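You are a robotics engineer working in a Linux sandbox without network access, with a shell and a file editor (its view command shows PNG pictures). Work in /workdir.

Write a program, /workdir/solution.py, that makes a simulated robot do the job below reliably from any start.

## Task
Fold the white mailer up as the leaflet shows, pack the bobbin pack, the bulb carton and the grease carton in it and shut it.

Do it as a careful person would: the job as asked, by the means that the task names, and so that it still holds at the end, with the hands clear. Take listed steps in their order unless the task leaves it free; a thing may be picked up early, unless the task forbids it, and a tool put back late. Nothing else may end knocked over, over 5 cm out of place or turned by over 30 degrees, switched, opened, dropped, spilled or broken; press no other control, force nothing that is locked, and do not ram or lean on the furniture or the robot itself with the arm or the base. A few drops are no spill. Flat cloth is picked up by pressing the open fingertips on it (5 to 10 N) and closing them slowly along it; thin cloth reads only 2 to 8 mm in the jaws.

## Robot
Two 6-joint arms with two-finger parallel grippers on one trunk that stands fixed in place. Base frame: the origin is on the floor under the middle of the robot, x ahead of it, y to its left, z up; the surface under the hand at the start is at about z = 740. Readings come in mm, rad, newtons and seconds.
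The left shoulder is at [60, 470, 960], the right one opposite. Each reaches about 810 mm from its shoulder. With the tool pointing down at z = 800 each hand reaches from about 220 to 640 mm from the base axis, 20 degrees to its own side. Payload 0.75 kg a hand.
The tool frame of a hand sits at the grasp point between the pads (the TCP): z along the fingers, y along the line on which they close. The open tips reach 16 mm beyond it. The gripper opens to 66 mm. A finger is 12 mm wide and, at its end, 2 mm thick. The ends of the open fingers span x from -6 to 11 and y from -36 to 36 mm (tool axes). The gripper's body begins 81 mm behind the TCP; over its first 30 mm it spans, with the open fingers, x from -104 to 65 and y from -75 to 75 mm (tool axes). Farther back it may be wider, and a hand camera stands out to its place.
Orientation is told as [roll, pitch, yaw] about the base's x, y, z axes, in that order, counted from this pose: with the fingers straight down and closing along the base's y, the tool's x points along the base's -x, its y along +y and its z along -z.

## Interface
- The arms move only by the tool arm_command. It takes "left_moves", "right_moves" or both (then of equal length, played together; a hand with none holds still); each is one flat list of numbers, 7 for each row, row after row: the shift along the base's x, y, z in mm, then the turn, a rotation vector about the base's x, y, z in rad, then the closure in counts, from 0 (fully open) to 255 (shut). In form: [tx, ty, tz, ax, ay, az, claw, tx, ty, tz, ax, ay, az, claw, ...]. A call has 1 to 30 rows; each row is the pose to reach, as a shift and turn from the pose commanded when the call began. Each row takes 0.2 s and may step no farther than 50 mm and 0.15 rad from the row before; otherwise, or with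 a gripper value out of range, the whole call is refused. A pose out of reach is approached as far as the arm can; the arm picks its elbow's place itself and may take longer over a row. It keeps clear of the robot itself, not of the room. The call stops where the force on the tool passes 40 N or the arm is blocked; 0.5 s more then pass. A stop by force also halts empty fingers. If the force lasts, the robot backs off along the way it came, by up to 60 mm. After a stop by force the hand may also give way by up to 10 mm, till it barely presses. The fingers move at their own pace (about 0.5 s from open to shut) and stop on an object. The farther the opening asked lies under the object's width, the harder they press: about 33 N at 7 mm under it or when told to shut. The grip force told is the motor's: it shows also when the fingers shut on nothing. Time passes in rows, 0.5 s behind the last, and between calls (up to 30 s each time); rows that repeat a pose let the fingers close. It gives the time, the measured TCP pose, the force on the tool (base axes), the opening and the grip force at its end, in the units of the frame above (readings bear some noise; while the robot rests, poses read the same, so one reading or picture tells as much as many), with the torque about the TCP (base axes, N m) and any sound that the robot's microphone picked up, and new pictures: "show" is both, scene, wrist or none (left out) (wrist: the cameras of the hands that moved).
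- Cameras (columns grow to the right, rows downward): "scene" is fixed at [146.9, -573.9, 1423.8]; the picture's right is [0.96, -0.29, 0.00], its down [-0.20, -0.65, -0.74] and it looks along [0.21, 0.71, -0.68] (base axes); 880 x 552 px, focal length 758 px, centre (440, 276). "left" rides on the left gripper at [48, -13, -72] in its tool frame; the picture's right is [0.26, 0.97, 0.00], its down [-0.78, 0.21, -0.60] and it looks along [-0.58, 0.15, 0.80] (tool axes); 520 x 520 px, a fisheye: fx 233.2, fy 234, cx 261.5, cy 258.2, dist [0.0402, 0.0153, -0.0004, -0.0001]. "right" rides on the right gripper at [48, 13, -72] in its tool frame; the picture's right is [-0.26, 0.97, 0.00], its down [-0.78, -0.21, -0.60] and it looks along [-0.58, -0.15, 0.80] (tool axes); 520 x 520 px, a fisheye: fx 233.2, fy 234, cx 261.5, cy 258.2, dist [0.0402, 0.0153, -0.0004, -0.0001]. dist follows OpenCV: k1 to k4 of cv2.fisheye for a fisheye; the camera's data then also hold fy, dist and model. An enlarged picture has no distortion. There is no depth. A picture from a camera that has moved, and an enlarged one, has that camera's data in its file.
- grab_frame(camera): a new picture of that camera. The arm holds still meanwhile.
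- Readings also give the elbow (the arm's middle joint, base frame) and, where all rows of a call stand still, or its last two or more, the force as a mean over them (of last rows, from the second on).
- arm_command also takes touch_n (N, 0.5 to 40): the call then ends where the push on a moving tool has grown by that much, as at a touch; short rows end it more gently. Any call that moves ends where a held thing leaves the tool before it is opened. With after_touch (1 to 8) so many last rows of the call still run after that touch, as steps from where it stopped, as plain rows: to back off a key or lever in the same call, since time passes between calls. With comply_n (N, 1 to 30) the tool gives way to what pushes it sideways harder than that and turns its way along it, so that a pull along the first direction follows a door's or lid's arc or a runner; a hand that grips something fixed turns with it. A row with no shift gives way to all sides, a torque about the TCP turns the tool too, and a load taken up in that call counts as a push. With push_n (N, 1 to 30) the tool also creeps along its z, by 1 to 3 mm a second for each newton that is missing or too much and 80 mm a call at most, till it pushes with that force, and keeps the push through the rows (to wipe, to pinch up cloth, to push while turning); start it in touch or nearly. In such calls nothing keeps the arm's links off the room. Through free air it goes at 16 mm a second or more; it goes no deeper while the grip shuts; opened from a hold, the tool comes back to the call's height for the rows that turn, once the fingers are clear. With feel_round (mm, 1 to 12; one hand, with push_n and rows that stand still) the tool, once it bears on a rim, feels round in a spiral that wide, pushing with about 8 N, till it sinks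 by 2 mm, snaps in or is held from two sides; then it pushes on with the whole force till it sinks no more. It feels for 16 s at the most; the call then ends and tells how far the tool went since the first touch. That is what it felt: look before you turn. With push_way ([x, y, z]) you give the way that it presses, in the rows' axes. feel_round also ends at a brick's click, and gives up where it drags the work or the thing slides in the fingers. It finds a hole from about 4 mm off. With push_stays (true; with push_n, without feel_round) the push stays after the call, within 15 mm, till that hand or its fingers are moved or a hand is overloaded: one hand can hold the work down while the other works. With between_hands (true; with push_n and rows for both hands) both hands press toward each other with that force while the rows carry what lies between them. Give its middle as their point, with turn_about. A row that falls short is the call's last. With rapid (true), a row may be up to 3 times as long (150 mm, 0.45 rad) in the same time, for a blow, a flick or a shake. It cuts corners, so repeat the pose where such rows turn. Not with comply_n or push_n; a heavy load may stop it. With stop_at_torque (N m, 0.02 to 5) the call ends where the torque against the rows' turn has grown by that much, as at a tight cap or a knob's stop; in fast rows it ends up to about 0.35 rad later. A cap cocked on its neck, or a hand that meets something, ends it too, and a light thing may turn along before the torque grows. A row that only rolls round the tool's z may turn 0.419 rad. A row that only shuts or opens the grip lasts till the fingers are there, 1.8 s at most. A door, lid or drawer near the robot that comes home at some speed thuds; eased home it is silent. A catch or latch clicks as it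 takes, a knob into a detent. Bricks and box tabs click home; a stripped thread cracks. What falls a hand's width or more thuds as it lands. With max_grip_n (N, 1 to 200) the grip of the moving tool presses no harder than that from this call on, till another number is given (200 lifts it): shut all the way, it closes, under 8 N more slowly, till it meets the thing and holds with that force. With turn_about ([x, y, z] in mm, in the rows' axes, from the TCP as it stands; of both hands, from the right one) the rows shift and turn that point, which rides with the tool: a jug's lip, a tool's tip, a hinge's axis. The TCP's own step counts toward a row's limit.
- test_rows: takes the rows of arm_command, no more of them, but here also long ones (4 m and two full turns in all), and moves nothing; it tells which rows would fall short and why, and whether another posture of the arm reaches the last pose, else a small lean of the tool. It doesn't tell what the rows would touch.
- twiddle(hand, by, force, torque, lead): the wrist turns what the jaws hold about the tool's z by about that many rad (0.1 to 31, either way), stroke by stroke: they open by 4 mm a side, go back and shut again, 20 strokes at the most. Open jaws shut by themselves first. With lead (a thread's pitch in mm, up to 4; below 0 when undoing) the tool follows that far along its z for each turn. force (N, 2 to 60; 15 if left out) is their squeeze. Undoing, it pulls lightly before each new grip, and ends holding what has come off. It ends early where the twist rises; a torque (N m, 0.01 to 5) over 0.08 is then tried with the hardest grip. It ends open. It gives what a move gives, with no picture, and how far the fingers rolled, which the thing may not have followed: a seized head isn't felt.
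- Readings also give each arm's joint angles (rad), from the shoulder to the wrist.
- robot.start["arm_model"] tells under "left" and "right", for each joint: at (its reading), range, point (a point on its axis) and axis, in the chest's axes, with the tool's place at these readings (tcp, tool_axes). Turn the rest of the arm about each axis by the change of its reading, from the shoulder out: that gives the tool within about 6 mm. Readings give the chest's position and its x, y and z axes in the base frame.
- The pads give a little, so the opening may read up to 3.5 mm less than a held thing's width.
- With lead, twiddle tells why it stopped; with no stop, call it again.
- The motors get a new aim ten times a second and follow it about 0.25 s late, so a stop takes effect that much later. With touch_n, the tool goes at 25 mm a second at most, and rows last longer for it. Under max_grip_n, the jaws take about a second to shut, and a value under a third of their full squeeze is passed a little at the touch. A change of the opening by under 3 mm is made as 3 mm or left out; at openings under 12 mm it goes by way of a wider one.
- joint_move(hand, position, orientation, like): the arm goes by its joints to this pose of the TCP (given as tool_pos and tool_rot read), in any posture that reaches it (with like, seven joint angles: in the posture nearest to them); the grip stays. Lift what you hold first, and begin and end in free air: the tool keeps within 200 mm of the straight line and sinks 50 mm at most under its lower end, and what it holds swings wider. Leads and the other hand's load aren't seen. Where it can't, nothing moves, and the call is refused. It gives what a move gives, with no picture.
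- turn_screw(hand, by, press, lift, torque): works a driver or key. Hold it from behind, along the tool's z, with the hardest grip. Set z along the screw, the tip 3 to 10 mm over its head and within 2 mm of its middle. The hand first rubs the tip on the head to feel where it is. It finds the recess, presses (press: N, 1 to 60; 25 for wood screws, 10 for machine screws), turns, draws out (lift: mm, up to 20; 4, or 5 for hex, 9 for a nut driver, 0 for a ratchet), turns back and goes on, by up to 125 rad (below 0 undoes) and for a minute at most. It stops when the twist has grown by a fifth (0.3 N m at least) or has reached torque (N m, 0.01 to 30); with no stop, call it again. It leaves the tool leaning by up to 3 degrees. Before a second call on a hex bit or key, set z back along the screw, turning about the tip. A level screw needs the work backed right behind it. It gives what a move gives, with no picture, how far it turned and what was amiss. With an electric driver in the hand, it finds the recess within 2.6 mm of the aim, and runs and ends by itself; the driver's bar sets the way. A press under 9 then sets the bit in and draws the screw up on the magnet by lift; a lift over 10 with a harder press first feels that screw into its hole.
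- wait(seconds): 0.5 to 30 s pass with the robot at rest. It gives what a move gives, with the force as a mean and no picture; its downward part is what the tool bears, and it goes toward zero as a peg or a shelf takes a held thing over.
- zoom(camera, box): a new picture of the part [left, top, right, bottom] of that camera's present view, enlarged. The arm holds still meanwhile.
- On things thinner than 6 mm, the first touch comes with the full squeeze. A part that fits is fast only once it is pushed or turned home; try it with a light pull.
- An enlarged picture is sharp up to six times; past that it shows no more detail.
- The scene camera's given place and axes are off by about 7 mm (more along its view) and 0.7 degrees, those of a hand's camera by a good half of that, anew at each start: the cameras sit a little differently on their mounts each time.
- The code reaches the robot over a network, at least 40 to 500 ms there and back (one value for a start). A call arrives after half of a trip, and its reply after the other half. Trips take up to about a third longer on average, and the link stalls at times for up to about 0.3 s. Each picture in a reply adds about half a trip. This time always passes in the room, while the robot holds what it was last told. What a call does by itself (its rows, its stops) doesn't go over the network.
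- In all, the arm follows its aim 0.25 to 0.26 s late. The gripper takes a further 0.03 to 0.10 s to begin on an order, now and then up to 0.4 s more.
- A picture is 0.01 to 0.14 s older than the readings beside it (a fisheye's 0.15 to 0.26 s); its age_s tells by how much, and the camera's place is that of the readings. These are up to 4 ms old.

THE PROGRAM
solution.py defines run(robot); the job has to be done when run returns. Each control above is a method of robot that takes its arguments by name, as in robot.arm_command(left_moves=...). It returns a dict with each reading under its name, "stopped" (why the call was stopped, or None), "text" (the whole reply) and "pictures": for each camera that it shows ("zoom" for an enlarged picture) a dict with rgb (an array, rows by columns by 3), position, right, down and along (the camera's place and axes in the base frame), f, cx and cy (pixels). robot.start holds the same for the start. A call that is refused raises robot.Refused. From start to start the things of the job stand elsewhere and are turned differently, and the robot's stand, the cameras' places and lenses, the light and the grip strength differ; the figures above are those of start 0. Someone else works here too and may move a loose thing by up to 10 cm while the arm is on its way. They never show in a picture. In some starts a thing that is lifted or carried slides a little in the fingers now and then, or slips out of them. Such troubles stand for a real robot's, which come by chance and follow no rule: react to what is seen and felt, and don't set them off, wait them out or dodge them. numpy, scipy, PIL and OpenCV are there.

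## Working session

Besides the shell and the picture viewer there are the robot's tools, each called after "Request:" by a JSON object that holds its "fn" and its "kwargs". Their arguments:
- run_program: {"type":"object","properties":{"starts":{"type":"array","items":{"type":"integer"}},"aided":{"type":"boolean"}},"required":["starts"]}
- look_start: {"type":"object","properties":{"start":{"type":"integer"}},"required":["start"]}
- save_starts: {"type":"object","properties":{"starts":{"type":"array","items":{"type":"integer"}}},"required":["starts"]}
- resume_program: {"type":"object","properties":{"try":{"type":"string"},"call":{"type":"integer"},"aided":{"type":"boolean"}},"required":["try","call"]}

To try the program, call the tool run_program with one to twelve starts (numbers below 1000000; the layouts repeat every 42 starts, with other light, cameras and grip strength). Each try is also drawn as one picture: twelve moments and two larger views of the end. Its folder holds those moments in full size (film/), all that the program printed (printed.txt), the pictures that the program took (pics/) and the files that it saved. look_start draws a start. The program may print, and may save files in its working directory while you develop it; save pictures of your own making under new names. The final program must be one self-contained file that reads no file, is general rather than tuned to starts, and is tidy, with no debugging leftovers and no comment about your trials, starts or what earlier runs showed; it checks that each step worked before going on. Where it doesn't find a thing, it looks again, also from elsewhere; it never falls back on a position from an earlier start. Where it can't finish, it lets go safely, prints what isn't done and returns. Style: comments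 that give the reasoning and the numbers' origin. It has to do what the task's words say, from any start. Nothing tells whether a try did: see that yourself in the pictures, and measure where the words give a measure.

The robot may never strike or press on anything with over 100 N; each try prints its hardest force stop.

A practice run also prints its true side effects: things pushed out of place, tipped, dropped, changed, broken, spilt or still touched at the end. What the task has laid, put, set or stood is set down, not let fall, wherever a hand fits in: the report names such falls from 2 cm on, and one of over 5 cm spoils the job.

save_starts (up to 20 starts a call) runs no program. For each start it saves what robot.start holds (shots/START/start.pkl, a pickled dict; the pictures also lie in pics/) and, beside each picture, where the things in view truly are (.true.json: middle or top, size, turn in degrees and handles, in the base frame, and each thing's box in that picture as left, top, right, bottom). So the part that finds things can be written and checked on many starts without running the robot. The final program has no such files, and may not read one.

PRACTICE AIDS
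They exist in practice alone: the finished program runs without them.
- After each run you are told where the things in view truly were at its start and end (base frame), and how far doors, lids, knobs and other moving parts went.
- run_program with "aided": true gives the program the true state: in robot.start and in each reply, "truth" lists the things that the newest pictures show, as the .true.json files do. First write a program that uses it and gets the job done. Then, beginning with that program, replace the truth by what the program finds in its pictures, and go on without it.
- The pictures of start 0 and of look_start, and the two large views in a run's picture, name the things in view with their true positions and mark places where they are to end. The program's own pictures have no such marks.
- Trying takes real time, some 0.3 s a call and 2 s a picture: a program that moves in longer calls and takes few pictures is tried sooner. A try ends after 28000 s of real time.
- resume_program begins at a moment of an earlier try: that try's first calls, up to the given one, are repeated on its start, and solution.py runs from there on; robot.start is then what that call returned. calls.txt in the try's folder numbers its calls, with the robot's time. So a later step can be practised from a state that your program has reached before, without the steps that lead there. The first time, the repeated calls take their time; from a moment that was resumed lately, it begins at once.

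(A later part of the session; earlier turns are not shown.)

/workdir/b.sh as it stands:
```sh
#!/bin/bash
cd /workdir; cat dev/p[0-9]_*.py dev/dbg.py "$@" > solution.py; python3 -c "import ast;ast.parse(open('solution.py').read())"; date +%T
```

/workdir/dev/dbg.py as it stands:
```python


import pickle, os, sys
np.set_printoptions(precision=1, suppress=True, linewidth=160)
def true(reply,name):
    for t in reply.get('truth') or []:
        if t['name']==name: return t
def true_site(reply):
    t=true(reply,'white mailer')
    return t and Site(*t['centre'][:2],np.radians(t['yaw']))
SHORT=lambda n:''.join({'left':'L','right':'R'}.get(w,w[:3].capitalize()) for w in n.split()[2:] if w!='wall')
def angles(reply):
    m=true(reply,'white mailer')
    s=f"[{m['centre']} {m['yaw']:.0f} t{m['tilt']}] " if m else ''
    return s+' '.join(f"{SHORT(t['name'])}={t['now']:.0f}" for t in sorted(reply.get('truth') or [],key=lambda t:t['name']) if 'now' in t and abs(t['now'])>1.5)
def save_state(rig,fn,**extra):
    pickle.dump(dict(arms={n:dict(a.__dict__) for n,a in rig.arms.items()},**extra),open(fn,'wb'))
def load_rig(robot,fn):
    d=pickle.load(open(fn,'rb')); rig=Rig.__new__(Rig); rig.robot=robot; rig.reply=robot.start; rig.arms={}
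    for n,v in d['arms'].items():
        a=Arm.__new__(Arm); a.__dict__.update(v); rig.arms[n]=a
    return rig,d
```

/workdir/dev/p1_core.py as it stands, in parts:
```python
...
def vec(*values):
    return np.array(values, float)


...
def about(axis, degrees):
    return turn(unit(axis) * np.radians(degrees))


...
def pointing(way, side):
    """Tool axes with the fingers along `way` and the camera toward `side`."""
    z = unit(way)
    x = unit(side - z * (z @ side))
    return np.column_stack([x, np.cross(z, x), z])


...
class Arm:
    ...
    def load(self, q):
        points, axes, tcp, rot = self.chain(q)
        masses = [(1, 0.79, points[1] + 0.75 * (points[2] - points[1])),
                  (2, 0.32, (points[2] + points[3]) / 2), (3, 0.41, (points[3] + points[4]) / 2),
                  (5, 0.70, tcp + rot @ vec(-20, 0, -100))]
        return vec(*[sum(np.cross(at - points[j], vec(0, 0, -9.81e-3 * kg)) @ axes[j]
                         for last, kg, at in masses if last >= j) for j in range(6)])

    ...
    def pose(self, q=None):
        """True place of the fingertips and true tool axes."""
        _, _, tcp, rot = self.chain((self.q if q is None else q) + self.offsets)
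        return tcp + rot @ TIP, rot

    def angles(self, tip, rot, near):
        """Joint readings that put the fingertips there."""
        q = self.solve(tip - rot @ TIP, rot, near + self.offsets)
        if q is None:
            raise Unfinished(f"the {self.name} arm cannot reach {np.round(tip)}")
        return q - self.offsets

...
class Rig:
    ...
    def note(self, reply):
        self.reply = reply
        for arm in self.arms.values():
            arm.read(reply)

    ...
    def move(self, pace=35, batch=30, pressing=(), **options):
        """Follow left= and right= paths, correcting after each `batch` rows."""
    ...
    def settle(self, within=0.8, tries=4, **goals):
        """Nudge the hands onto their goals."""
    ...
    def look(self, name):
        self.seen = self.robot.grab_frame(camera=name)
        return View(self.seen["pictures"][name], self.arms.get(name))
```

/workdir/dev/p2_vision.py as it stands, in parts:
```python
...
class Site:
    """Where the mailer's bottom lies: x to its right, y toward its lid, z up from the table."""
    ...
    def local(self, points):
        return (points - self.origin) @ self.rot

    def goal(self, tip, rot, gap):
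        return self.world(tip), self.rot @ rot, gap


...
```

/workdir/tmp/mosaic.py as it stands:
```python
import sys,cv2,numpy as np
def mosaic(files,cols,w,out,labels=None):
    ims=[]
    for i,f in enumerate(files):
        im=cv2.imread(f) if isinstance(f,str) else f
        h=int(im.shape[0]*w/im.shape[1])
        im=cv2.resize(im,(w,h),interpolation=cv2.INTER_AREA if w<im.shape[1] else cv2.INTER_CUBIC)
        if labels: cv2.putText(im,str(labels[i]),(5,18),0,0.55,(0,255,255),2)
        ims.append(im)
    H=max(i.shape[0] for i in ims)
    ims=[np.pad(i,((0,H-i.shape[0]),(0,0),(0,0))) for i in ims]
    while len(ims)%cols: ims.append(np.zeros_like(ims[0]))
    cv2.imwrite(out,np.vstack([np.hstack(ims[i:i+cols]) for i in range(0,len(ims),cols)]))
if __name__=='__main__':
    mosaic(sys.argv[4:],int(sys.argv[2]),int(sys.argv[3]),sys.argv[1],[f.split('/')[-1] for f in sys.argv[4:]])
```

```bash
cd /workdir && ls runs/002_start1/* runs/005_start1/* runs/006_start1/pics pics | head -80; python3 -c "
import cv2
im=cv2.imread('tmp/m.png'); print(im.shape); cv2.imwrite('tmp/hand.png',cv2.resize(im,None,fx=.75,fy=.75,interpolation=cv2.INTER_AREA))"
```

```text
runs/005_start1/calls.txt
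runs/005_start1/film.png
runs/005_start1/printed.txt
runs/005_start1/solution.py

pics:

runs/002_start1/pics:
000_left.json
000_left.png
000_right.json
000_right.png
000_scene.json
000_scene.png

runs/005_start1/film:
00_0s.png
01_0s.png
02_0s.png
03_0s.png
04_0s.png
05_0s.png
06_2s.png
07_2s.png
08_2s.png
09_2s.png
10_2s.png
11_2s.png

runs/005_start1/pics:
000_left.json
000_left.png
000_right.json
000_right.png
000_scene.json
000_scene.png
001_zoom.json
001_zoom.png
002_zoom.json
002_zoom.png
003_zoom.json
003_zoom.png
004_zoom.json
004_zoom.png
005_zoom.json
005_zoom.png
006_zoom.json
006_zoom.png
007_zoom.json
007_zoom.png
008_zoom.json
008_zoom.png
009_zoom.json
009_zoom.png

runs/006_start1/pics:
000_left.json
000_left.png
000_right.json
000_right.png
000_scene.json
000_scene.png
001_left.json
001_left.png
001_scene.json
001_scene.png
002_left.json
002_left.png
003_zoom.json
003_zoom.png
004_left.json
004_left.png
005_zoom.json
005_zoom.png
006_left.json
006_left.png
008_zoom.json
008_zoom.png
009_left.json
009_left.png
(1700, 1836, 3)
```

View /workdir/tmp/hand.png

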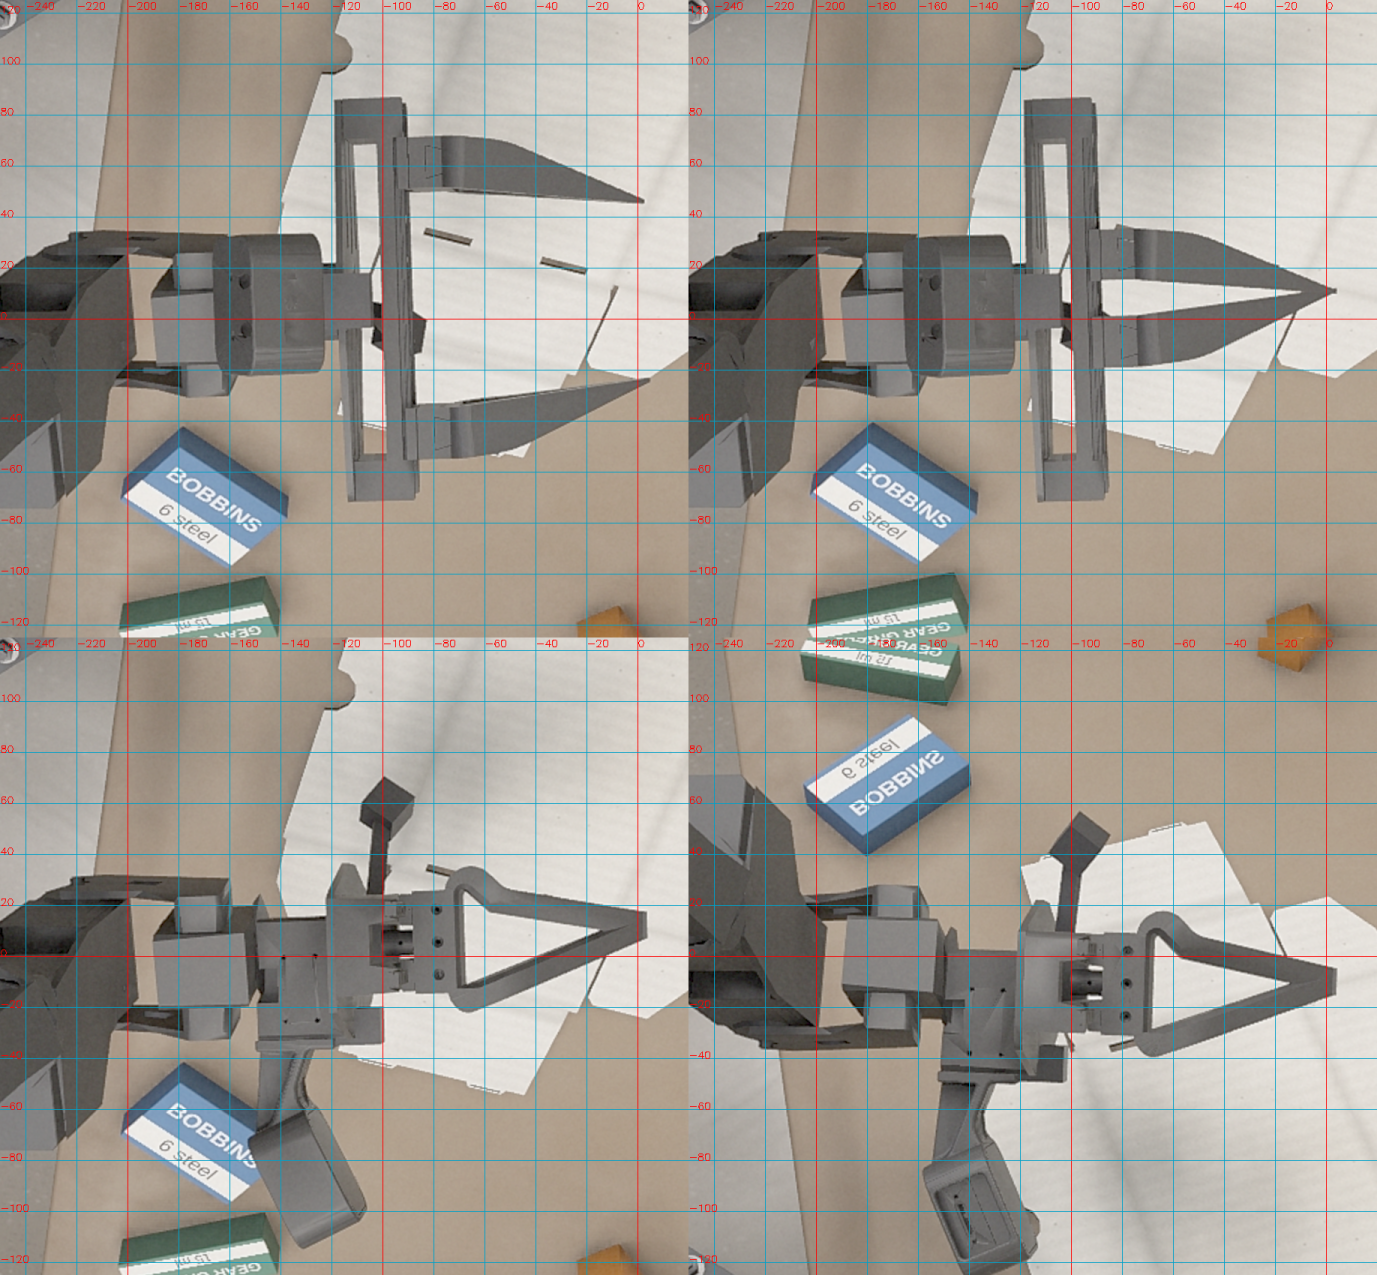

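```bash
cd /workdir && python3 tmp/mosaic.py tmp/m.png 3 560 runs/005_start1/pics/00[1-9]_zoom.png; python3 -c "
import json;d=json.load(open('shots/0/pics/000_scene.true.json'));print(json.dumps(d)[:3000])"
```

```text
{"time_s": 0.0, "things": [{"name": "white mailer", "centre": [300.0, 117.0, 741.0], "size": [166.0, 108.0, 3.0], "yaw": -119.0, "tilt": 0, "foot_top_z": [740.0, 743.0], "box": [356, 254, 458, 356]}, {"name": "bobbin pack", "centre": [345.0, -160.0, 748.0], "size": [48.0, 70.0, 17.0], "yaw": 141.0, "tilt": 0, "foot_top_z": [740.0, 757.0], "box": [477, 430, 543, 507]}, {"name": "white mailer inside", "top": [303.0, 115.0, 743.0], "size": [122.0, 81.0], "yaw": -119.0}, {"name": "bulb carton", "centre": [467.0, -135.0, 753.0], "size": [26.0, 62.0, 26.0], "yaw": -125.0, "tilt": 0, "foot_top_z": [740.0, 766.0], "box": [576, 397, 640, 443]}, {"name": "grease carton", "centre": [455.0, -222.0, 750.0], "size": [28.0, 80.0, 20.0], "yaw": 88.0, "tilt": 0, "foot_top_z": [740.0, 760.0], "box": [591, 466, 678, 517]}, {"name": "white mailer front wall", "centre": [230.0, 156.0, 741.0], "moves": "turns", "axis": [0.49, 0.87, 0.0], "pivot": [253.0, 143.0, 741.0], "now": 0.0, "shut_open": [90.0, 0.0], "box": [371, 254, 380, 270]}, {"name": "white mailer right inner wall", "centre": [217.0, -31.0, 741.0], "handles": [[208.0, -46.0, 741.0]], "moves": "turns", "axis": [-0.87, 0.49, 0.0], "pivot": [229.0, -8.0, 741.0], "now": 0.0, "shut_open": [90.0, 0.0], "box": [327, 378, 414, 430]}, {"name": "white mailer right wall top", "centre": [231.0, -5.0, 741.0], "moves": "turns", "axis": [-0.87, 0.49, 0.0], "pivot": [233.0, -2.0, 741.0], "now": 0.0, "shut_open": [90.0, 0.0], "box": [329, 373, 415, 393]}, {"name": "white mailer right back ear", "centre": [318.0, -12.0, 741.0], "handles":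 [[305.0, -26.0, 741.0]], "moves": "turns", "axis": [-0.87, 0.49, 0.0], "pivot": [331.0, 7.0, 741.0], "now": 0.0, "shut_open": [90.0, 0.0], "box": [423, 354, 471, 392]}, {"name": "white mailer right outer wall", "centre": [246.0, 21.0, 741.0], "moves": "turns", "axis": [-0.87, 0.49, 0.0], "pivot": [259.0, 44.0, 741.0], "now": -0.0, "shut_open": [90.0, 0.0], "box": [327, 343, 429, 391]}, {"name": "white mailer right front ear", "centre": [180.0, 66.0, 741.0], "handles": [[174.0, 48.0, 741.0]], "moves": "turns", "axis": [-0.87, 0.49, 0.0], "pivot": [190.0, 87.0, 741.0], "now": -0.0, "shut_open": [90.0, 0.0]}, {"name": "white mailer back wall", "centre": [370.0, 77.0, 741.0], "moves": "turns", "axis": [-0.49, -0.87, 0.0], "pivot": [347.0, 90.0, 741.0], "now": -0.0, "shut_open": [90.0, 0.0], "box": [429, 267, 496, 363]}, {"name": "white mailer right lid wing", "centre": [395.0, -41.0, 741.0], "handles": [[397.0, -61.0, 741.0]], "moves": "turns", "axis": [-0.87, 0.49, 0.0], "pivot": [402.0, -23.0, 741.0], "now": 0.0, "shut_open": [90.0, 0.0], "box": [476, 357, 555, 398]}, {"name": "white mailer left outer wall", "centre": [353.0, 213.0, 741.0], "moves": "turns", "axis": [0.87, -0.49, 0.0], "pivot": [340.0, 190.0, 741.0], "now": -0.0, "shut_open": [90.0, 0.0], "box": [381, 230, 466, 266]}, {"name": "white mailer left front ear", "centre": [281.0, 246.0, 741.0], "handles": [[294.0, 260.0, 741.0]], 
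```

View /workdir/tmp/m.png

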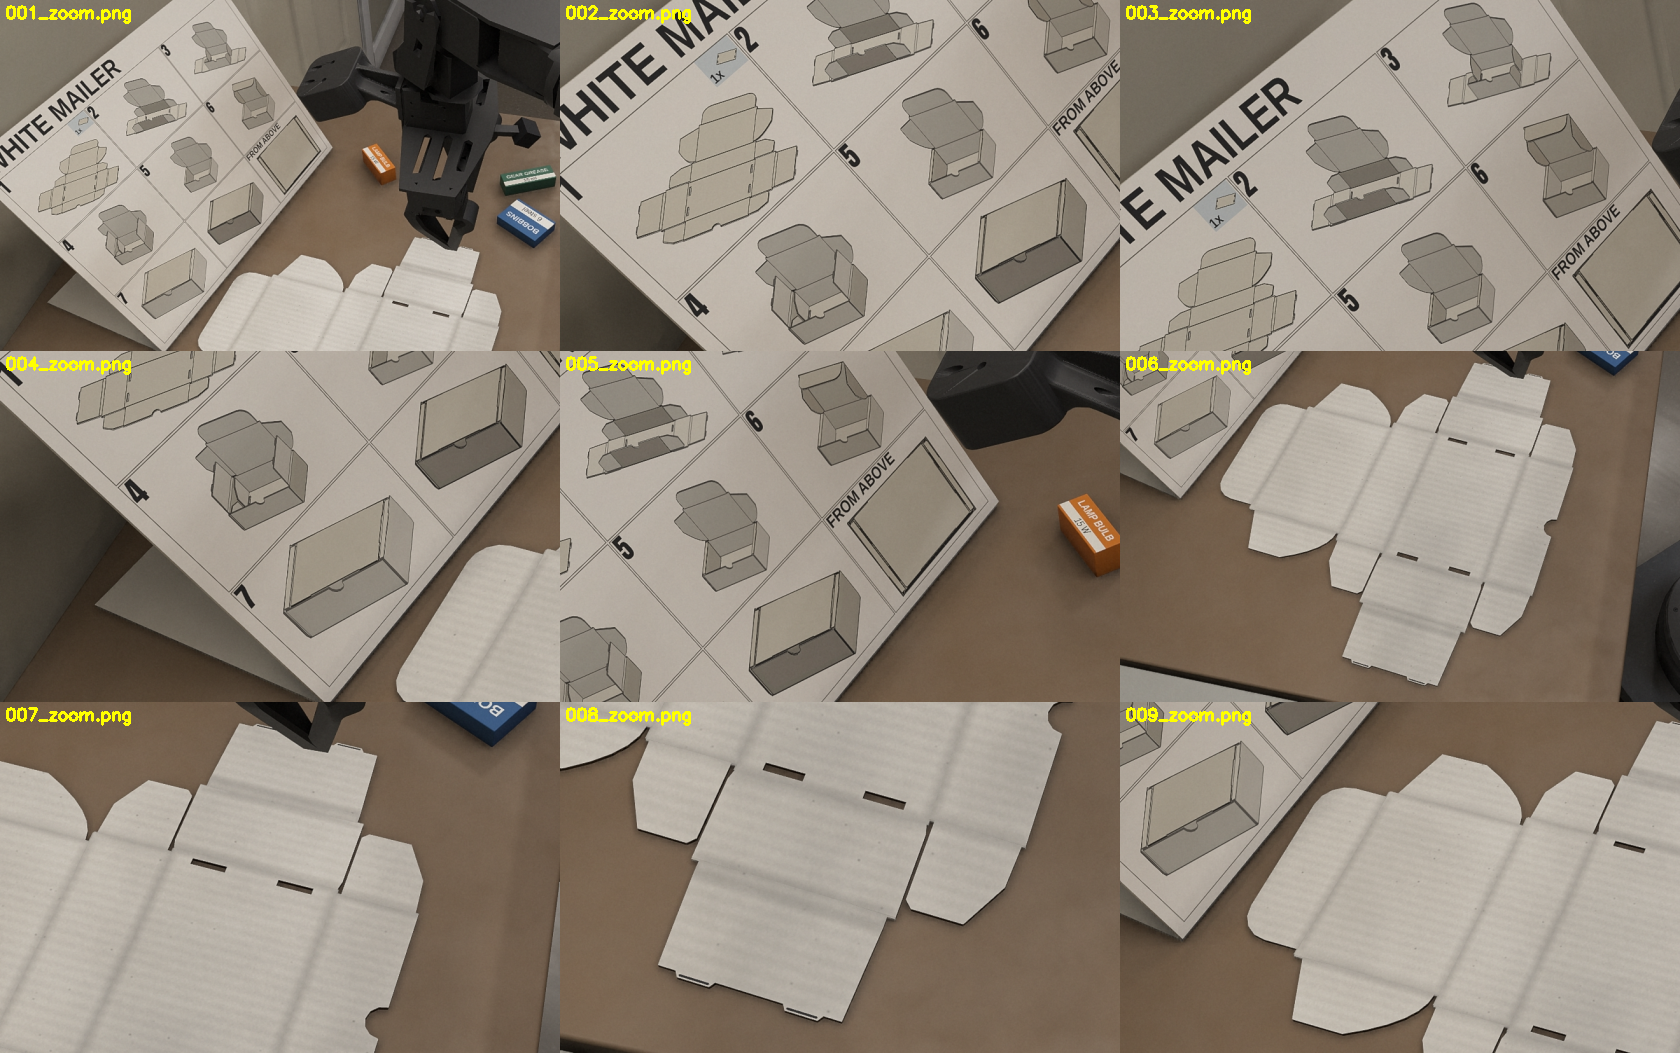

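```bash
cd /workdir && cat > dev/e8.py <<'E'
def run(robot):
    rig,d=load_rig(robot,'/workdir/dev/st39.pkl'); site=Site(319.6,115.2,np.radians(-89.8)); L,R=rig.arms['left'],rig.arms['right']
    def rep(tag,h='right'):
        a=rig.arms[h]; print(tag,site.local(a.pose()[0]),a.force,angles(rig.reply))
    RL=pointing(vec(.3,0,-1),-Y)
    rig.move(left=site.goal([-10,80,20],RL,0))
    rig.move(left=site.goal([-10,80,-3],RL,0),pace=4,pressing=['left']); rep('press','left')
    RR=pointing(vec(-.55,0,-1),-Y)
    rig.move(right=[site.goal([150,75,60],RR,0),site.goal([142,75,15],RR,0)])
    rig.settle(right=site.goal([142,75,8],RR,0)); rig.move(right=site.goal([140,75,-2],RR,0),pace=3,pressing=['right']); rep('touch')
    z0=site.local(R.pose()[0])[2]; rig.look('right'); P=['right']
    for x in (134,130,127,124):
        rig.move(right=site.goal([x,75,z0-1],RR,0),pace=2,pressing=P); rep('in')
    rig.look('right')
    def at(a,r): 
        a=np.radians(a); return site.goal([80+r*np.cos(a),75,z0+r*np.sin(a)],RR,0)
    for a in (3,6,10,15,20,30):
        rig.move(right=at(a,44-a*.2),pace=2,pressing=P); rep(a)
    rig.look('right')
    for top in (45,70,90,120):
        rig.move(right=[at(a,38) for a in range(30,top+1,5)],pace=5); rep(top)
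        rig.move(right=[at(a,38) for a in range(top,14,-5)],pace=5); rep('back')
    rig.look('right')
E
./b.sh dev/e8.py
```

```text
23:10:02
```

Request:
{"fn": "resume_program", "kwargs": {"try": "011_start39", "call": 30, "aided": true}}

```text
start 39: the program ran to its end; ended at 96 s after 30 calls; force stops 0; side effects: parcel back is still touched; picture: runs/016_start39/film.png
truly, at the start (base frame, mm): white mailer middle [320.0, 115.0, 741.0], turned -90.0 degrees; bobbin pack middle [511.0, -94.0, 748.0], turned -104.0 degrees; white mailer inside top [324.0, 115.0, 743.0], turned -90.0 degrees; bulb carton middle [423.0, -125.0, 753.0], turned 169.0 degrees; grease carton middle [324.0, -195.0, 750.0], turned -52.0 degrees; white mailer left back ear middle [399.0, 219.0, 741.0], turned to 0.0 degrees (shut 90.0, open 0.0); white mailer back wall middle [400.0, 115.0, 741.0], turned to -0.0 degrees (shut 90.0, open 0.0); white mailer left outer wall middle [319.0, 225.0, 741.0], turned to -0.0 degrees (shut 90.0, open 0.0); white mailer left lid wing middle [480.0, 207.0, 741.0], turned to 0.0 degrees (shut 90.0, open 0.0); white mailer left wall top middle [319.0, 255.0, 741.0], turned to 0.0 degrees (shut 90.0, open 0.0); white mailer lid middle [479.0, 115.0, 741.0], turned to -0.0 degrees (shut 90.0, open 0.0); white mailer left inner wall middle [319.0, 284.0, 741.0], turned to 0.0 degrees (shut 90.0, open 0.0); white mailer left front ear middle [240.0, 218.0, 741.0], turned to -0.0 degrees (shut 90.0, open 0.0); white mailer front wall middle [239.0, 115.0, 741.0], turned to -0.0 degrees (shut 90.0, open 0.0); white mailer right back ear middle [399.0, 12.0, 741.0], turned to 0.0 degrees (shut 90.0, open 0.0); white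 mailer right lid wing middle [480.0, 24.0, 741.0], turned to 0.0 degrees (shut 90.0, open 0.0)
truly, at the end (base frame, mm): white mailer middle [321.0, 114.0, 742.0], turned -90.0 degrees; bobbin pack middle [511.0, -94.0, 748.0], turned -104.0 degrees; white mailer inside top [325.0, 114.0, 743.0], turned -90.0 degrees; bulb carton middle [423.0, -125.0, 753.0], turned 169.0 degrees; grease carton middle [324.0, -195.0, 750.0], turned -52.0 degrees; white mailer back wall middle [401.0, 114.0, 741.0], turned to -0.0 degrees (shut 90.0, open 0.0); white mailer right back ear middle [400.0, 10.0, 742.0], turned to 0.7 degrees (shut 90.0, open 0.0); white mailer right outer wall middle [321.0, 4.0, 742.0], turned to 0.0 degrees (shut 90.0, open 0.0); white mailer right wall top middle [321.0, -26.0, 742.0], turned to -0.0 degrees (shut 90.0, open 0.0); white mailer lid middle [480.0, 114.0, 741.0], turned to 0.0 degrees (shut 90.0, open 0.0); white mailer left back ear middle [399.0, 217.0, 742.0], turned to 0.0 degrees (shut 90.0, open 0.0); white mailer right inner wall middle [321.0, -56.0, 742.0], turned to -0.0 degrees (shut 90.0, open 0.0); white mailer right lid wing middle [481.0, 23.0, 742.0], turned to 0.0 degrees (shut 90.0, open 0.0); white mailer left lid wing middle [481.0, 205.0, 742.0], turned to 0.0 degrees (shut 90.0, open 0.0); white mailer left outer wall middle [320.0, 224.0, 742.0], turned to 0.0 degrees (shut 90.0, open 0.0); white mailer left wall top middle [320.0, 254.0, 742.0], turned to -0.0 degrees (shut 90.0, open 0.0)
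truly, parts that move: white mailer left back ear turns from 90 (shut) to 0 (open) degrees: 0 at the start, 0 to 0 on the way, 0 at the end; white mailer back wall turns from 90 (shut) to 0 (open) degrees: -0 at the start, -0 to -0 on the way, -0 at the end; white mailer left outer wall turns from 90 (shut) to 0 (open) degrees: -0 at the start, -0 to -0 on the way, 0 at the end; white mailer left lid wing turns from 90 (shut) to 0 (open) degrees: 0 at the start, 0 to 0 on the way, 0 at the end; white mailer left wall top turns from 90 (shut) to 0 (open) degrees: 0 at the start, 0 to 0 on the way, -0 at the end; white mailer lid turns from 90 (shut) to 0 (open) degrees: -0 at the start, -0 to -0 on the way, 0 at the end; white mailer left inner wall turns from 90 (shut) to 0 (open) degrees: 0 at the start, 0 to 0 on the way, 0 at the end; white mailer left front ear turns from 90 (shut) to 0 (open) degrees: -0 at the start, -0 to -0 on the way, -0 at the end
press [-9.1 79.4  1.5] [-0.5  1.7  9.4] [[320.0, 114.0, 742.0] -90 t0] 
touch [139.7  76.9   1. ] [-5.3 -6.6  3.2] [[320.0, 114.0, 742.0] -90 t0] 
in [134.5  75.8   1.8] [-7.6 -8.6  3. ] [[320.0, 114.0, 742.0] -90 t0] 
in [130.6  75.9   2.2] [-7.6 -9.5  3.2] [[320.0, 114.0, 742.0] -90 t0] 
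in [128.3  77.    0.8] [-8.  -9.9  2.9] [[320.0, 114.0, 742.0] -90 t0] 
in [127.9  77.6  -0.3] [ -8.2 -13.1   4.3] [[320.0, 114.0, 742.0] -90 t0] 
3 [128.1  77.7  -0.1] [-0.9 -3.7 -4.7] [[320.0, 114.0, 742.0] -90 t0] 
6 [127.8  77.4   0.7] [-2.4 -4.2 -6.3] [[320.0, 114.0, 742.0] -90 t0] 
10 [128.   77.5   2.6] [-0.8 -3.3 -6.8] [[320.0, 114.0, 742.0] -90 t0] RBacEar=3
15 [127.8  77.4   4. ] [-1.7 -7.  -6.5] [[320.0, 114.0, 742.0] -90 t0] RBacEar=5
20 [118.8  74.7  12.1] [-1.  -2.9 -4.5] [[320.0, 114.0, 742.0] -90 t0] 
30 [114.6  74.7  17.3] [-0.7 -1.1 -6. ] [[320.0, 114.0, 742.0] -90 t0] 
45 [107.3  75.7  26.2] [-1.1 -2.1 -4.9] [[320.0, 114.0, 742.0] -90 t0] 
back [114.4  75.6  16.1] [1.4 2.8 3.4] [[320.0, 114.0, 742.0] -90 t0] 
70 [96.  74.4 35.1] [ -7.3 -10.    2.6] [[320.0, 114.0, 742.0] -90 t0] 
back [113.7  75.   12.1] [1.4 3.2 3.6] [[320.0, 114.0, 742.0] -90 t0] 
90 [82.8 75.3 37.2] [ -7.6 -10.8   2. ] [[320.0, 114.0, 742.0] -90 t0] 
back [114.7  74.8  12.6] [0.4 2.5 2.7] [[320.0, 114.0, 742.0] -90 t0] 
120 [62.5 75.4 34.2] [ -8.5 -11.8   2.1] [[321.0, 114.0, 742.0] -90 t0] 
back [113.9  75.   12.2] [0.2 2.3 4.2] [[321.0, 114.0, 742.0] -90 t0]
```

```bash
cd /workdir && ls runs/016_start39/pics runs/016_start39/film; python3 tmp/mosaic.py tmp/m.png 2 700 runs/016_start39/pics/*right.png
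```

```text
runs/016_start39/film:
00_46s.png
01_52s.png
02_57s.png
03_57s.png
04_62s.png
05_68s.png
06_73s.png
07_79s.png
08_86s.png
09_86s.png
10_96s.png
11_96s.png

runs/016_start39/pics:
039_right.json
039_right.png
050_right.json
050_right.png
055_right.json
055_right.png
064_right.json
064_right.png
077_right.json
077_right.png
```

View /workdir/tmp/m.png

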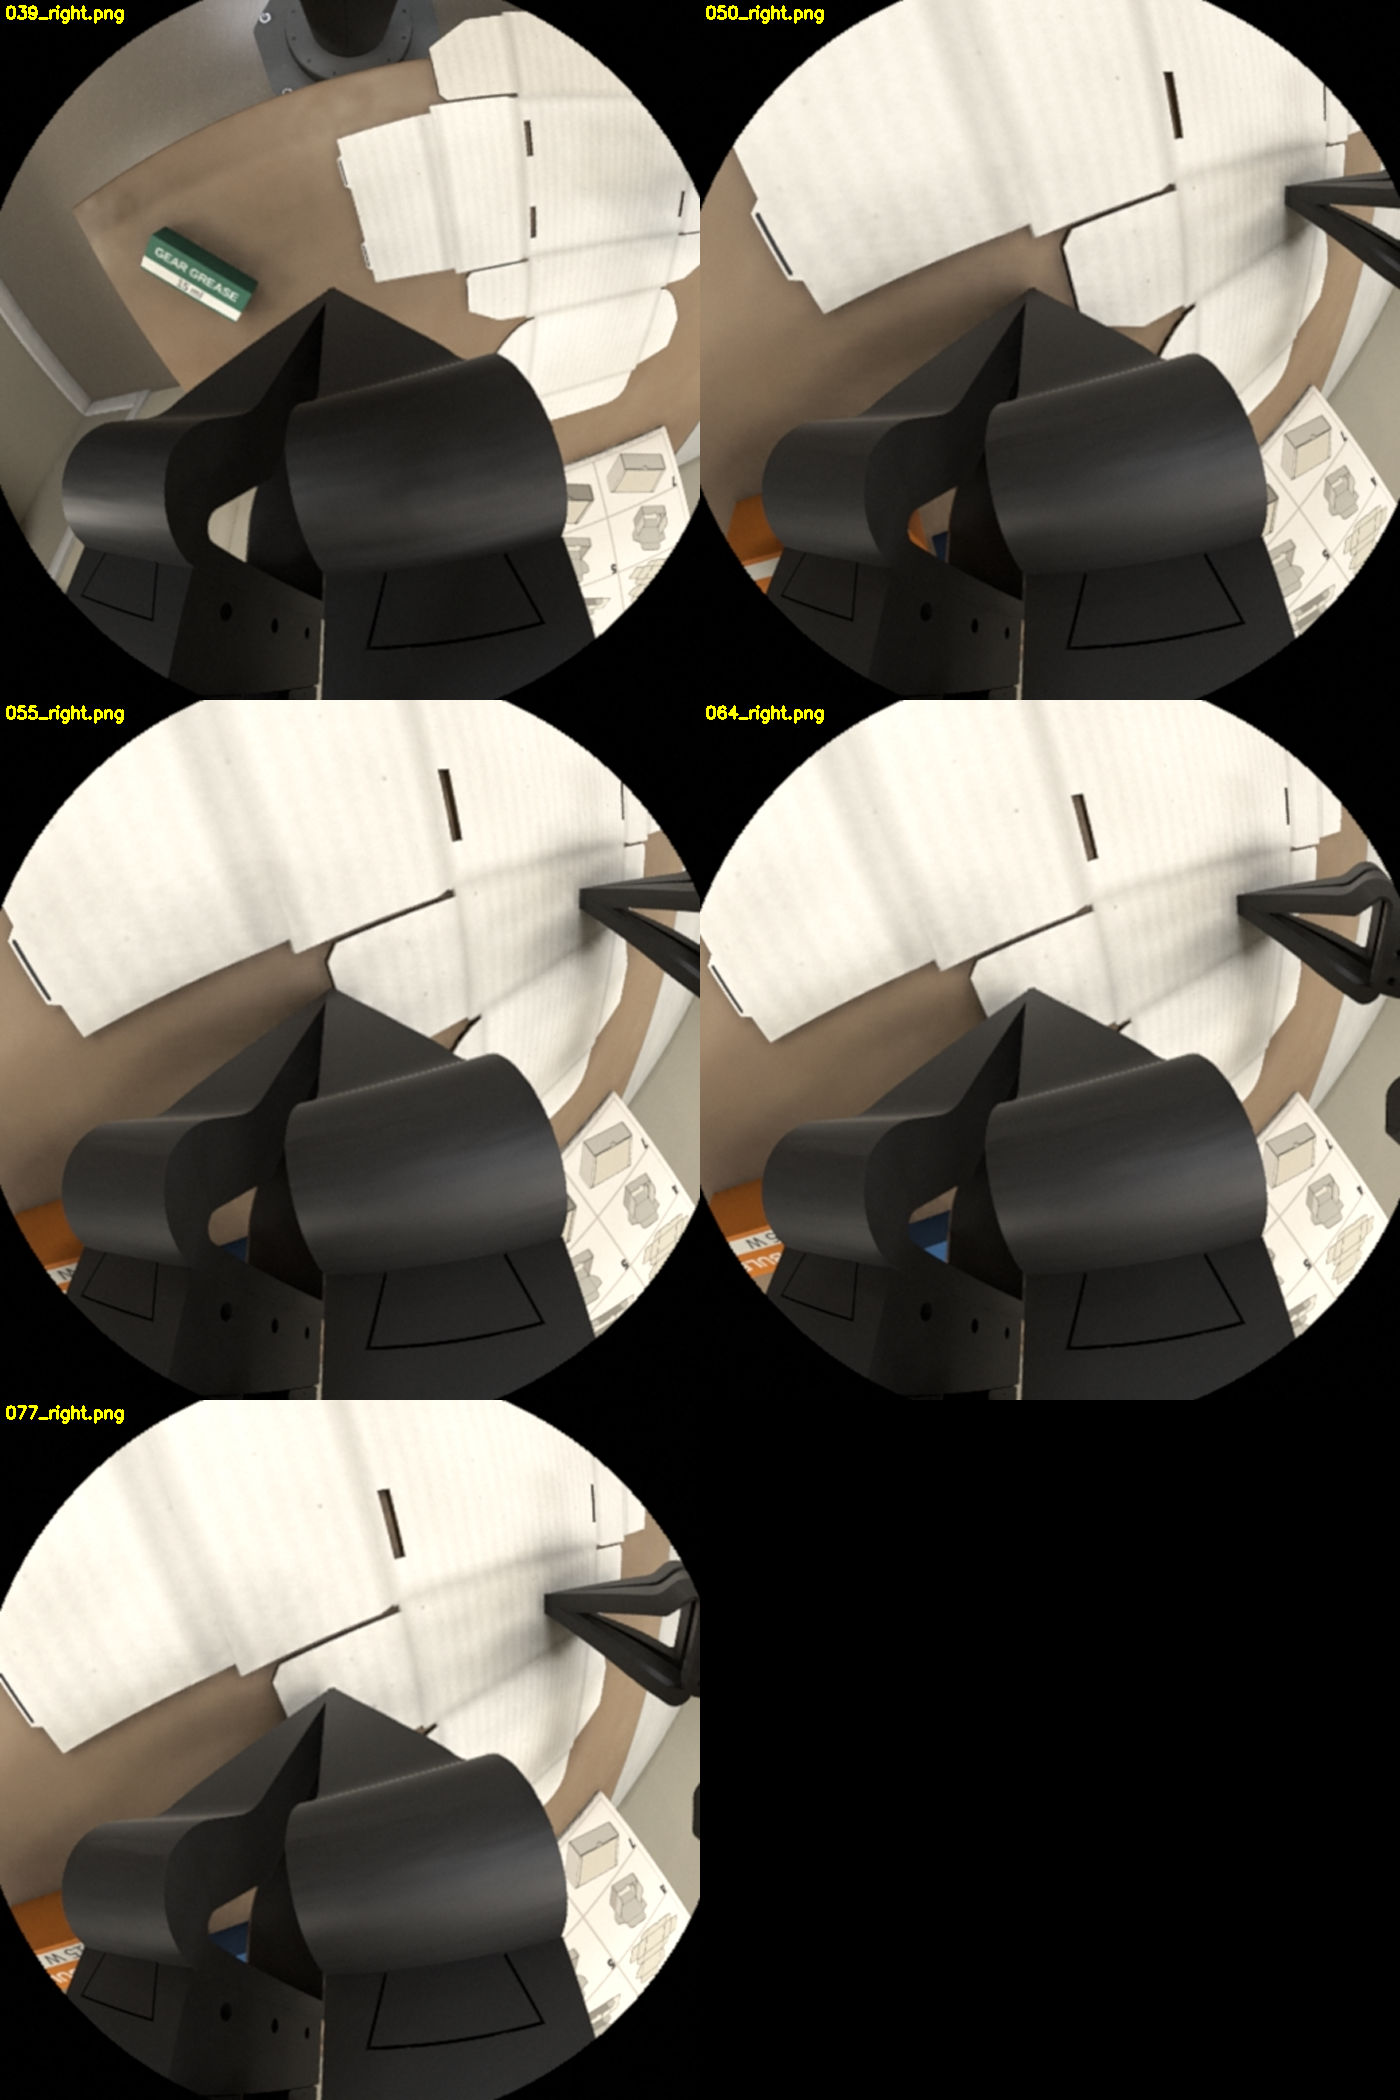

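View /workdir/runs/016_start39/film.png

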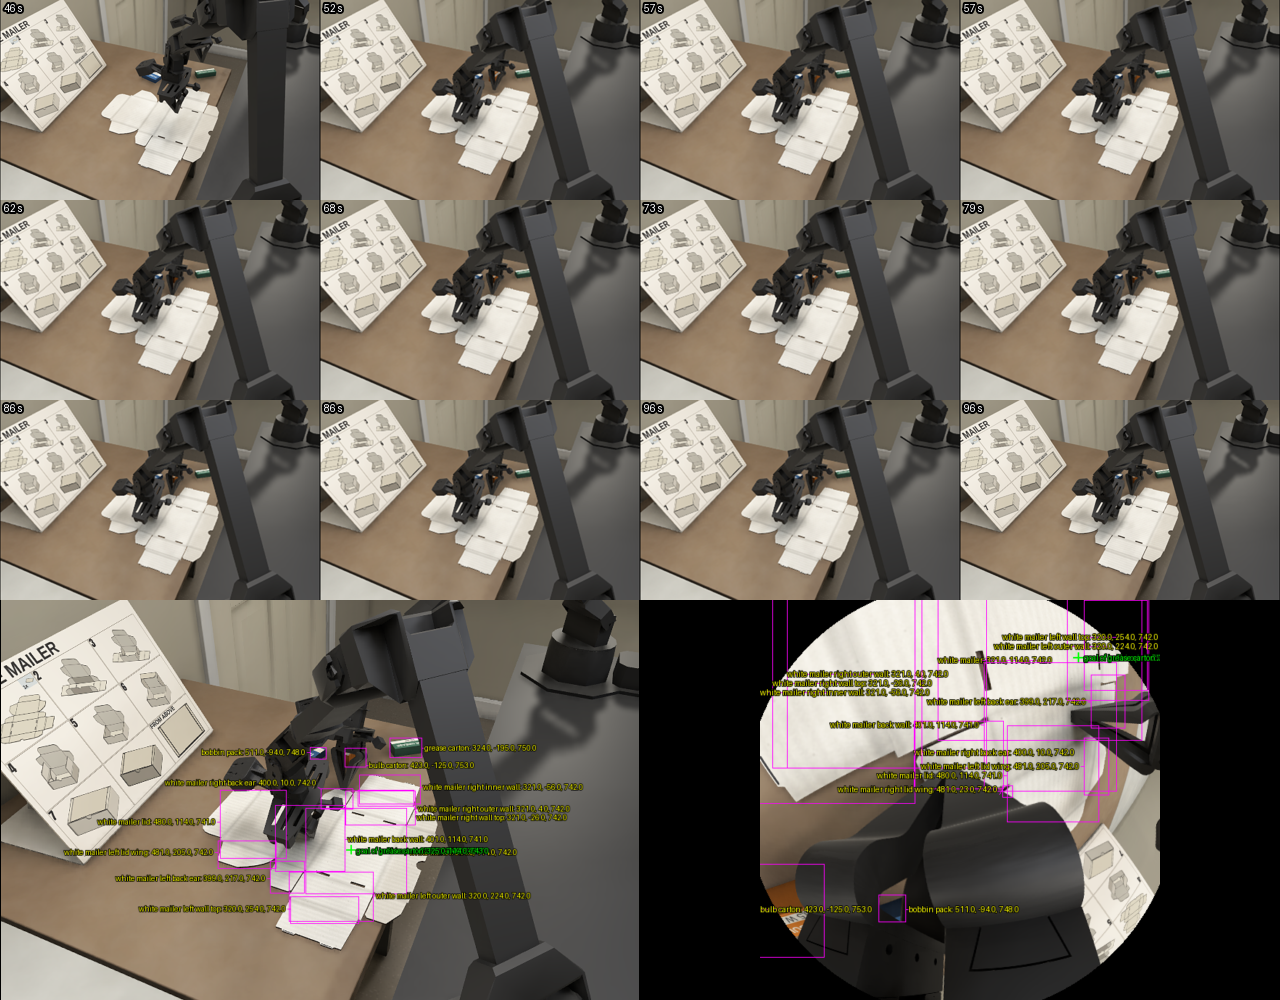

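```bash
cd /workdir && cat > dev/e8.py <<'E'
def run(robot):
    rig,d=load_rig(robot,'/workdir/dev/st39.pkl'); site=Site(320.3,114.2,np.radians(-89.8)); L,R=rig.arms['left'],rig.arms['right']
    def rep(tag,h='right'):
        a=rig.arms[h]; p,r=a.pose(); print(tag,site.local(p)-off,a.force,angles(rig.reply)[31:])
    off=0
    RL=pointing(vec(.3,0,-1),-Y)
    rig.move(left=site.goal([-25,80,20],RL,0))
    rig.move(left=site.goal([-25,80,-5],RL,0),pace=4,pressing=['left']); rep('press','left'); P=['right']
    for tilt,over in ((15,6),(30,6),(45,6),(30,12)):
        RR=pointing(about(Y,tilt)@-Z,-Y); gap=30; u=RR[:,1]*np.sign(RR[0,1]); off=-u*gap/2
        G=lambda x,z: site.goal(vec(x,73,z)+off,RR,gap)
        print('TILT',tilt,over)
        rig.move(right=[G(125,50),G(142,15)])
        rig.settle(right=G(140,6)); rig.move(right=G(138,-4),pace=3,pressing=P); rep('touch')
        rig.move(right=G(129-over,-4),pace=3,pressing=P); rep('in')
        def at(a,r): 
            a=np.radians(a); return G(80+r*np.cos(a),r*np.sin(a))
        rig.move(right=[at(a,49-over) for a in range(0,31,6)],pace=8,pressing=P); rep(30)
        rig.move(right=[at(a,49-over) for a in range(36,61,6)],pace=8,pressing=P); rep(60)
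        if true(rig.reply,'white mailer right back ear')['now']>20: break
    rig.look('right')
    rig.move(right=G(135,50)); rep('free')
    rig.look('right')
E
./b.sh dev/e8.py
```

```text
23:12:39
```

Request:
{"fn": "resume_program", "kwargs": {"try": "011_start39", "call": 30, "aided": true}}

```text
start 39: the program ran to its end; ended at 63 s after 14 calls; force stops 0; side effects: parcel back is still touched; picture: runs/017_start39/film.png
truly, at the start (base frame, mm): white mailer middle [320.0, 115.0, 741.0], turned -90.0 degrees; bobbin pack middle [511.0, -94.0, 748.0], turned -104.0 degrees; white mailer inside top [324.0, 115.0, 743.0], turned -90.0 degrees; bulb carton middle [423.0, -125.0, 753.0], turned 169.0 degrees; grease carton middle [324.0, -195.0, 750.0], turned -52.0 degrees; white mailer left back ear middle [399.0, 219.0, 741.0], turned to 0.0 degrees (shut 90.0, open 0.0); white mailer back wall middle [400.0, 115.0, 741.0], turned to -0.0 degrees (shut 90.0, open 0.0); white mailer left outer wall middle [319.0, 225.0, 741.0], turned to -0.0 degrees (shut 90.0, open 0.0); white mailer left lid wing middle [480.0, 207.0, 741.0], turned to 0.0 degrees (shut 90.0, open 0.0); white mailer left wall top middle [319.0, 255.0, 741.0], turned to 0.0 degrees (shut 90.0, open 0.0); white mailer lid middle [479.0, 115.0, 741.0], turned to -0.0 degrees (shut 90.0, open 0.0); white mailer left inner wall middle [319.0, 284.0, 741.0], turned to 0.0 degrees (shut 90.0, open 0.0); white mailer left front ear middle [240.0, 218.0, 741.0], turned to -0.0 degrees (shut 90.0, open 0.0); white mailer front wall middle [239.0, 115.0, 741.0], turned to -0.0 degrees (shut 90.0, open 0.0); white mailer right back ear middle [399.0, 12.0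, 741.0], turned to 0.0 degrees (shut 90.0, open 0.0); white mailer right lid wing middle [480.0, 24.0, 741.0], turned to 0.0 degrees (shut 90.0, open 0.0)
truly, at the end (base frame, mm): white mailer middle [325.0, 111.0, 742.0], turned -88.0 degrees; bobbin pack middle [511.0, -94.0, 748.0], turned -104.0 degrees; white mailer inside top [329.0, 111.0, 743.0], turned -88.0 degrees; bulb carton middle [423.0, -125.0, 753.0], turned 169.0 degrees; grease carton middle [324.0, -195.0, 750.0], turned -52.0 degrees; white mailer back wall middle [405.0, 113.0, 741.0], turned to 0.0 degrees (shut 90.0, open 0.0); white mailer right back ear middle [407.0, 12.0, 752.0], turned to 26.2 degrees (shut 90.0, open 0.0); white mailer left back ear middle [401.0, 216.0, 742.0], turned to 0.1 degrees (shut 90.0, open 0.0); white mailer lid middle [484.0, 115.0, 742.0], turned to 0.0 degrees (shut 90.0, open 0.0); white mailer right outer wall middle [328.0, 1.0, 742.0], turned to 0.0 degrees (shut 90.0, open 0.0); white mailer right wall top middle [329.0, -29.0, 742.0], turned to -0.0 degrees (shut 90.0, open 0.0); white mailer left lid wing middle [482.0, 207.0, 742.0], turned to 0.0 degrees (shut 90.0, open 0.0); white mailer right inner wall middle [329.0, -58.0, 742.0], turned to -0.0 degrees (shut 90.0, open 0.0); white mailer left outer wall middle [321.0, 221.0, 742.0], turned to 0.0 degrees (shut 90.0, open 0.0); white mailer right lid wing middle [488.0, 24.0, 742.0], turned to 0.0 degrees (shut 90.0, open 0.0); white mailer left wall top middle [320.0, 251.0, 742.0], turned to -0.0 degrees (shut 90.0, open 0.0)
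truly, parts that move: white mailer left back ear turns from 90 (shut) to 0 (open) degrees: 0 at the start, 0 to 0.1 on the way, 0.1 at the end; white mailer back wall turns from 90 (shut) to 0 (open) degrees: -0 at the start, -0 to -0 on the way, 0 at the end; white mailer left outer wall turns from 90 (shut) to 0 (open) degrees: -0 at the start, -0 to -0 on the way, 0 at the end; white mailer left lid wing turns from 90 (shut) to 0 (open) degrees: 0 at the start, 0 to 0 on the way, 0 at the end; white mailer left wall top turns from 90 (shut) to 0 (open) degrees: 0 at the start, 0 to 0 on the way, -0 at the end; white mailer lid turns from 90 (shut) to 0 (open) degrees: -0 at the start, -0 to -0 on the way, 0 at the end; white mailer left inner wall turns from 90 (shut) to 0 (open) degrees: 0 at the start, 0 to 0 on the way, 0 at the end; white mailer left front ear turns from 90 (shut) to 0 (open) degrees: -0 at the start, -0 to -0 on the way, -0 at the end
press [-21.7  82.    1.4] [-7.2  6.9 12.2] 
TILT 15 6
touch [136.3  73.4  -0. ] [ -7.7 -10.3   3.9] 
in [127.8  74.3  -0.1] [-11.9 -18.4   7. ] 
30 [125.7  75.2  14.4] [-1.5 -6.4 -5.6] RBacEar=18
60 [104.6  78.8  42.9] [ -9.5 -15.7   4.6] RBacEar=58
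free [132.3  72.8  49.9] [ 9.4 13.3 -2.8] RBacEar=26
```

```bash
cd /workdir && cut -c1-150 runs/017_start39/calls.txt | tail -20; cat > dev/e8.py <<'E'
def run(robot):
    rig,d=load_rig(robot,'/workdir/dev/st39.pkl'); site=Site(320.3,114.2,np.radians(-89.8)); L,R=rig.arms['left'],rig.arms['right']
    def rep(tag,h='right'):
        a=rig.arms[h]; p,r=a.pose(); print(tag,site.local(p)-off,a.force,angles(rig.reply))
    off=0
    RL=pointing(vec(.45,0,-1),-Y)
    rig.move(left=site.goal([-45,80,20],RL,0))
    rig.move(left=site.goal([-45,80,-5],RL,0),pace=4,pressing=['left']); rep('press','left'); P=['right']
    tilt,over=15,6
    RR=pointing(about(Y,tilt)@-Z,-Y); gap=20; u=RR[:,1]*np.sign(RR[0,1]); off=-u*gap/2
    G=lambda x,z: site.goal(vec(x,73,z)+off,RR,gap)
    rig.move(right=[G(125,50),G(142,15)])
    rig.settle(right=G(140,6)); rig.move(right=G(138,-4),pace=3,pressing=P); rep('touch')
    rig.move(right=G(129-over,-4),pace=3,pressing=P); rep('in')
    def at(a,r): 
        a=np.radians(a); return G(80+r*np.cos(a),r*np.sin(a))
    rig.move(right=[at(a,49-over) for a in range(0,46,5)],pace=8,pressing=P); rep(45)
    rig.move(right=G(140,40)); rep('free'); site=true_site(rig.reply)
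    RR=pointing(about(Y,45)@-Z,-Y); gap=0; off=0
    rig.move(right=[G(140,60),G(140,40),G(138,8)])
    rig.move(right=[G(120,5),at(20,35)],pace=8); rep('under')
    for top in (45,70,90,110,130,150):
        RR=pointing(about(Y,45 if top<100 else 30)@-Z,-Y)
        rig.move(right=[at(a,38) for a in range(30,top+1,5)],pace=10); rep(top)
        rig.move(right=[at(a,38) for a in range(top,19,-5)],pace=10); rep('back')
    rig.note(robot.wait(seconds=20)); rep('wait')
    rig.move(right=[at(a,38) for a in range(30,150+1,5)],pace=10); rep(top)
    rig.note(robot.wait(seconds=20)); rep('held')
    rig.move(right=[at(a,38) for a in range(top,19,-5)],pace=10); rep('back')
    rig.look('right')
E
./b.sh dev/e8.py
```

```text
25 40.0 s arm_command
26 40.2 s grab_frame
27 43.8 s arm_command
28 46.1 s arm_command
29 46.2 s grab_frame
30 46.4 s grab_frame
31 47.8 s arm_command
32 49.9 s arm_command
33 51.7 s arm_command
34 52.6 s arm_command
35 53.4 s arm_command
36 54.3 s arm_command
37 55.1 s arm_command
38 56.4 s arm_command
39 58.2 s arm_command
40 60.1 s arm_command
41 61.7 s arm_command
42 61.9 s grab_frame
43 63.0 s arm_command
44 63.1 s grab_frame
23:13:38
```

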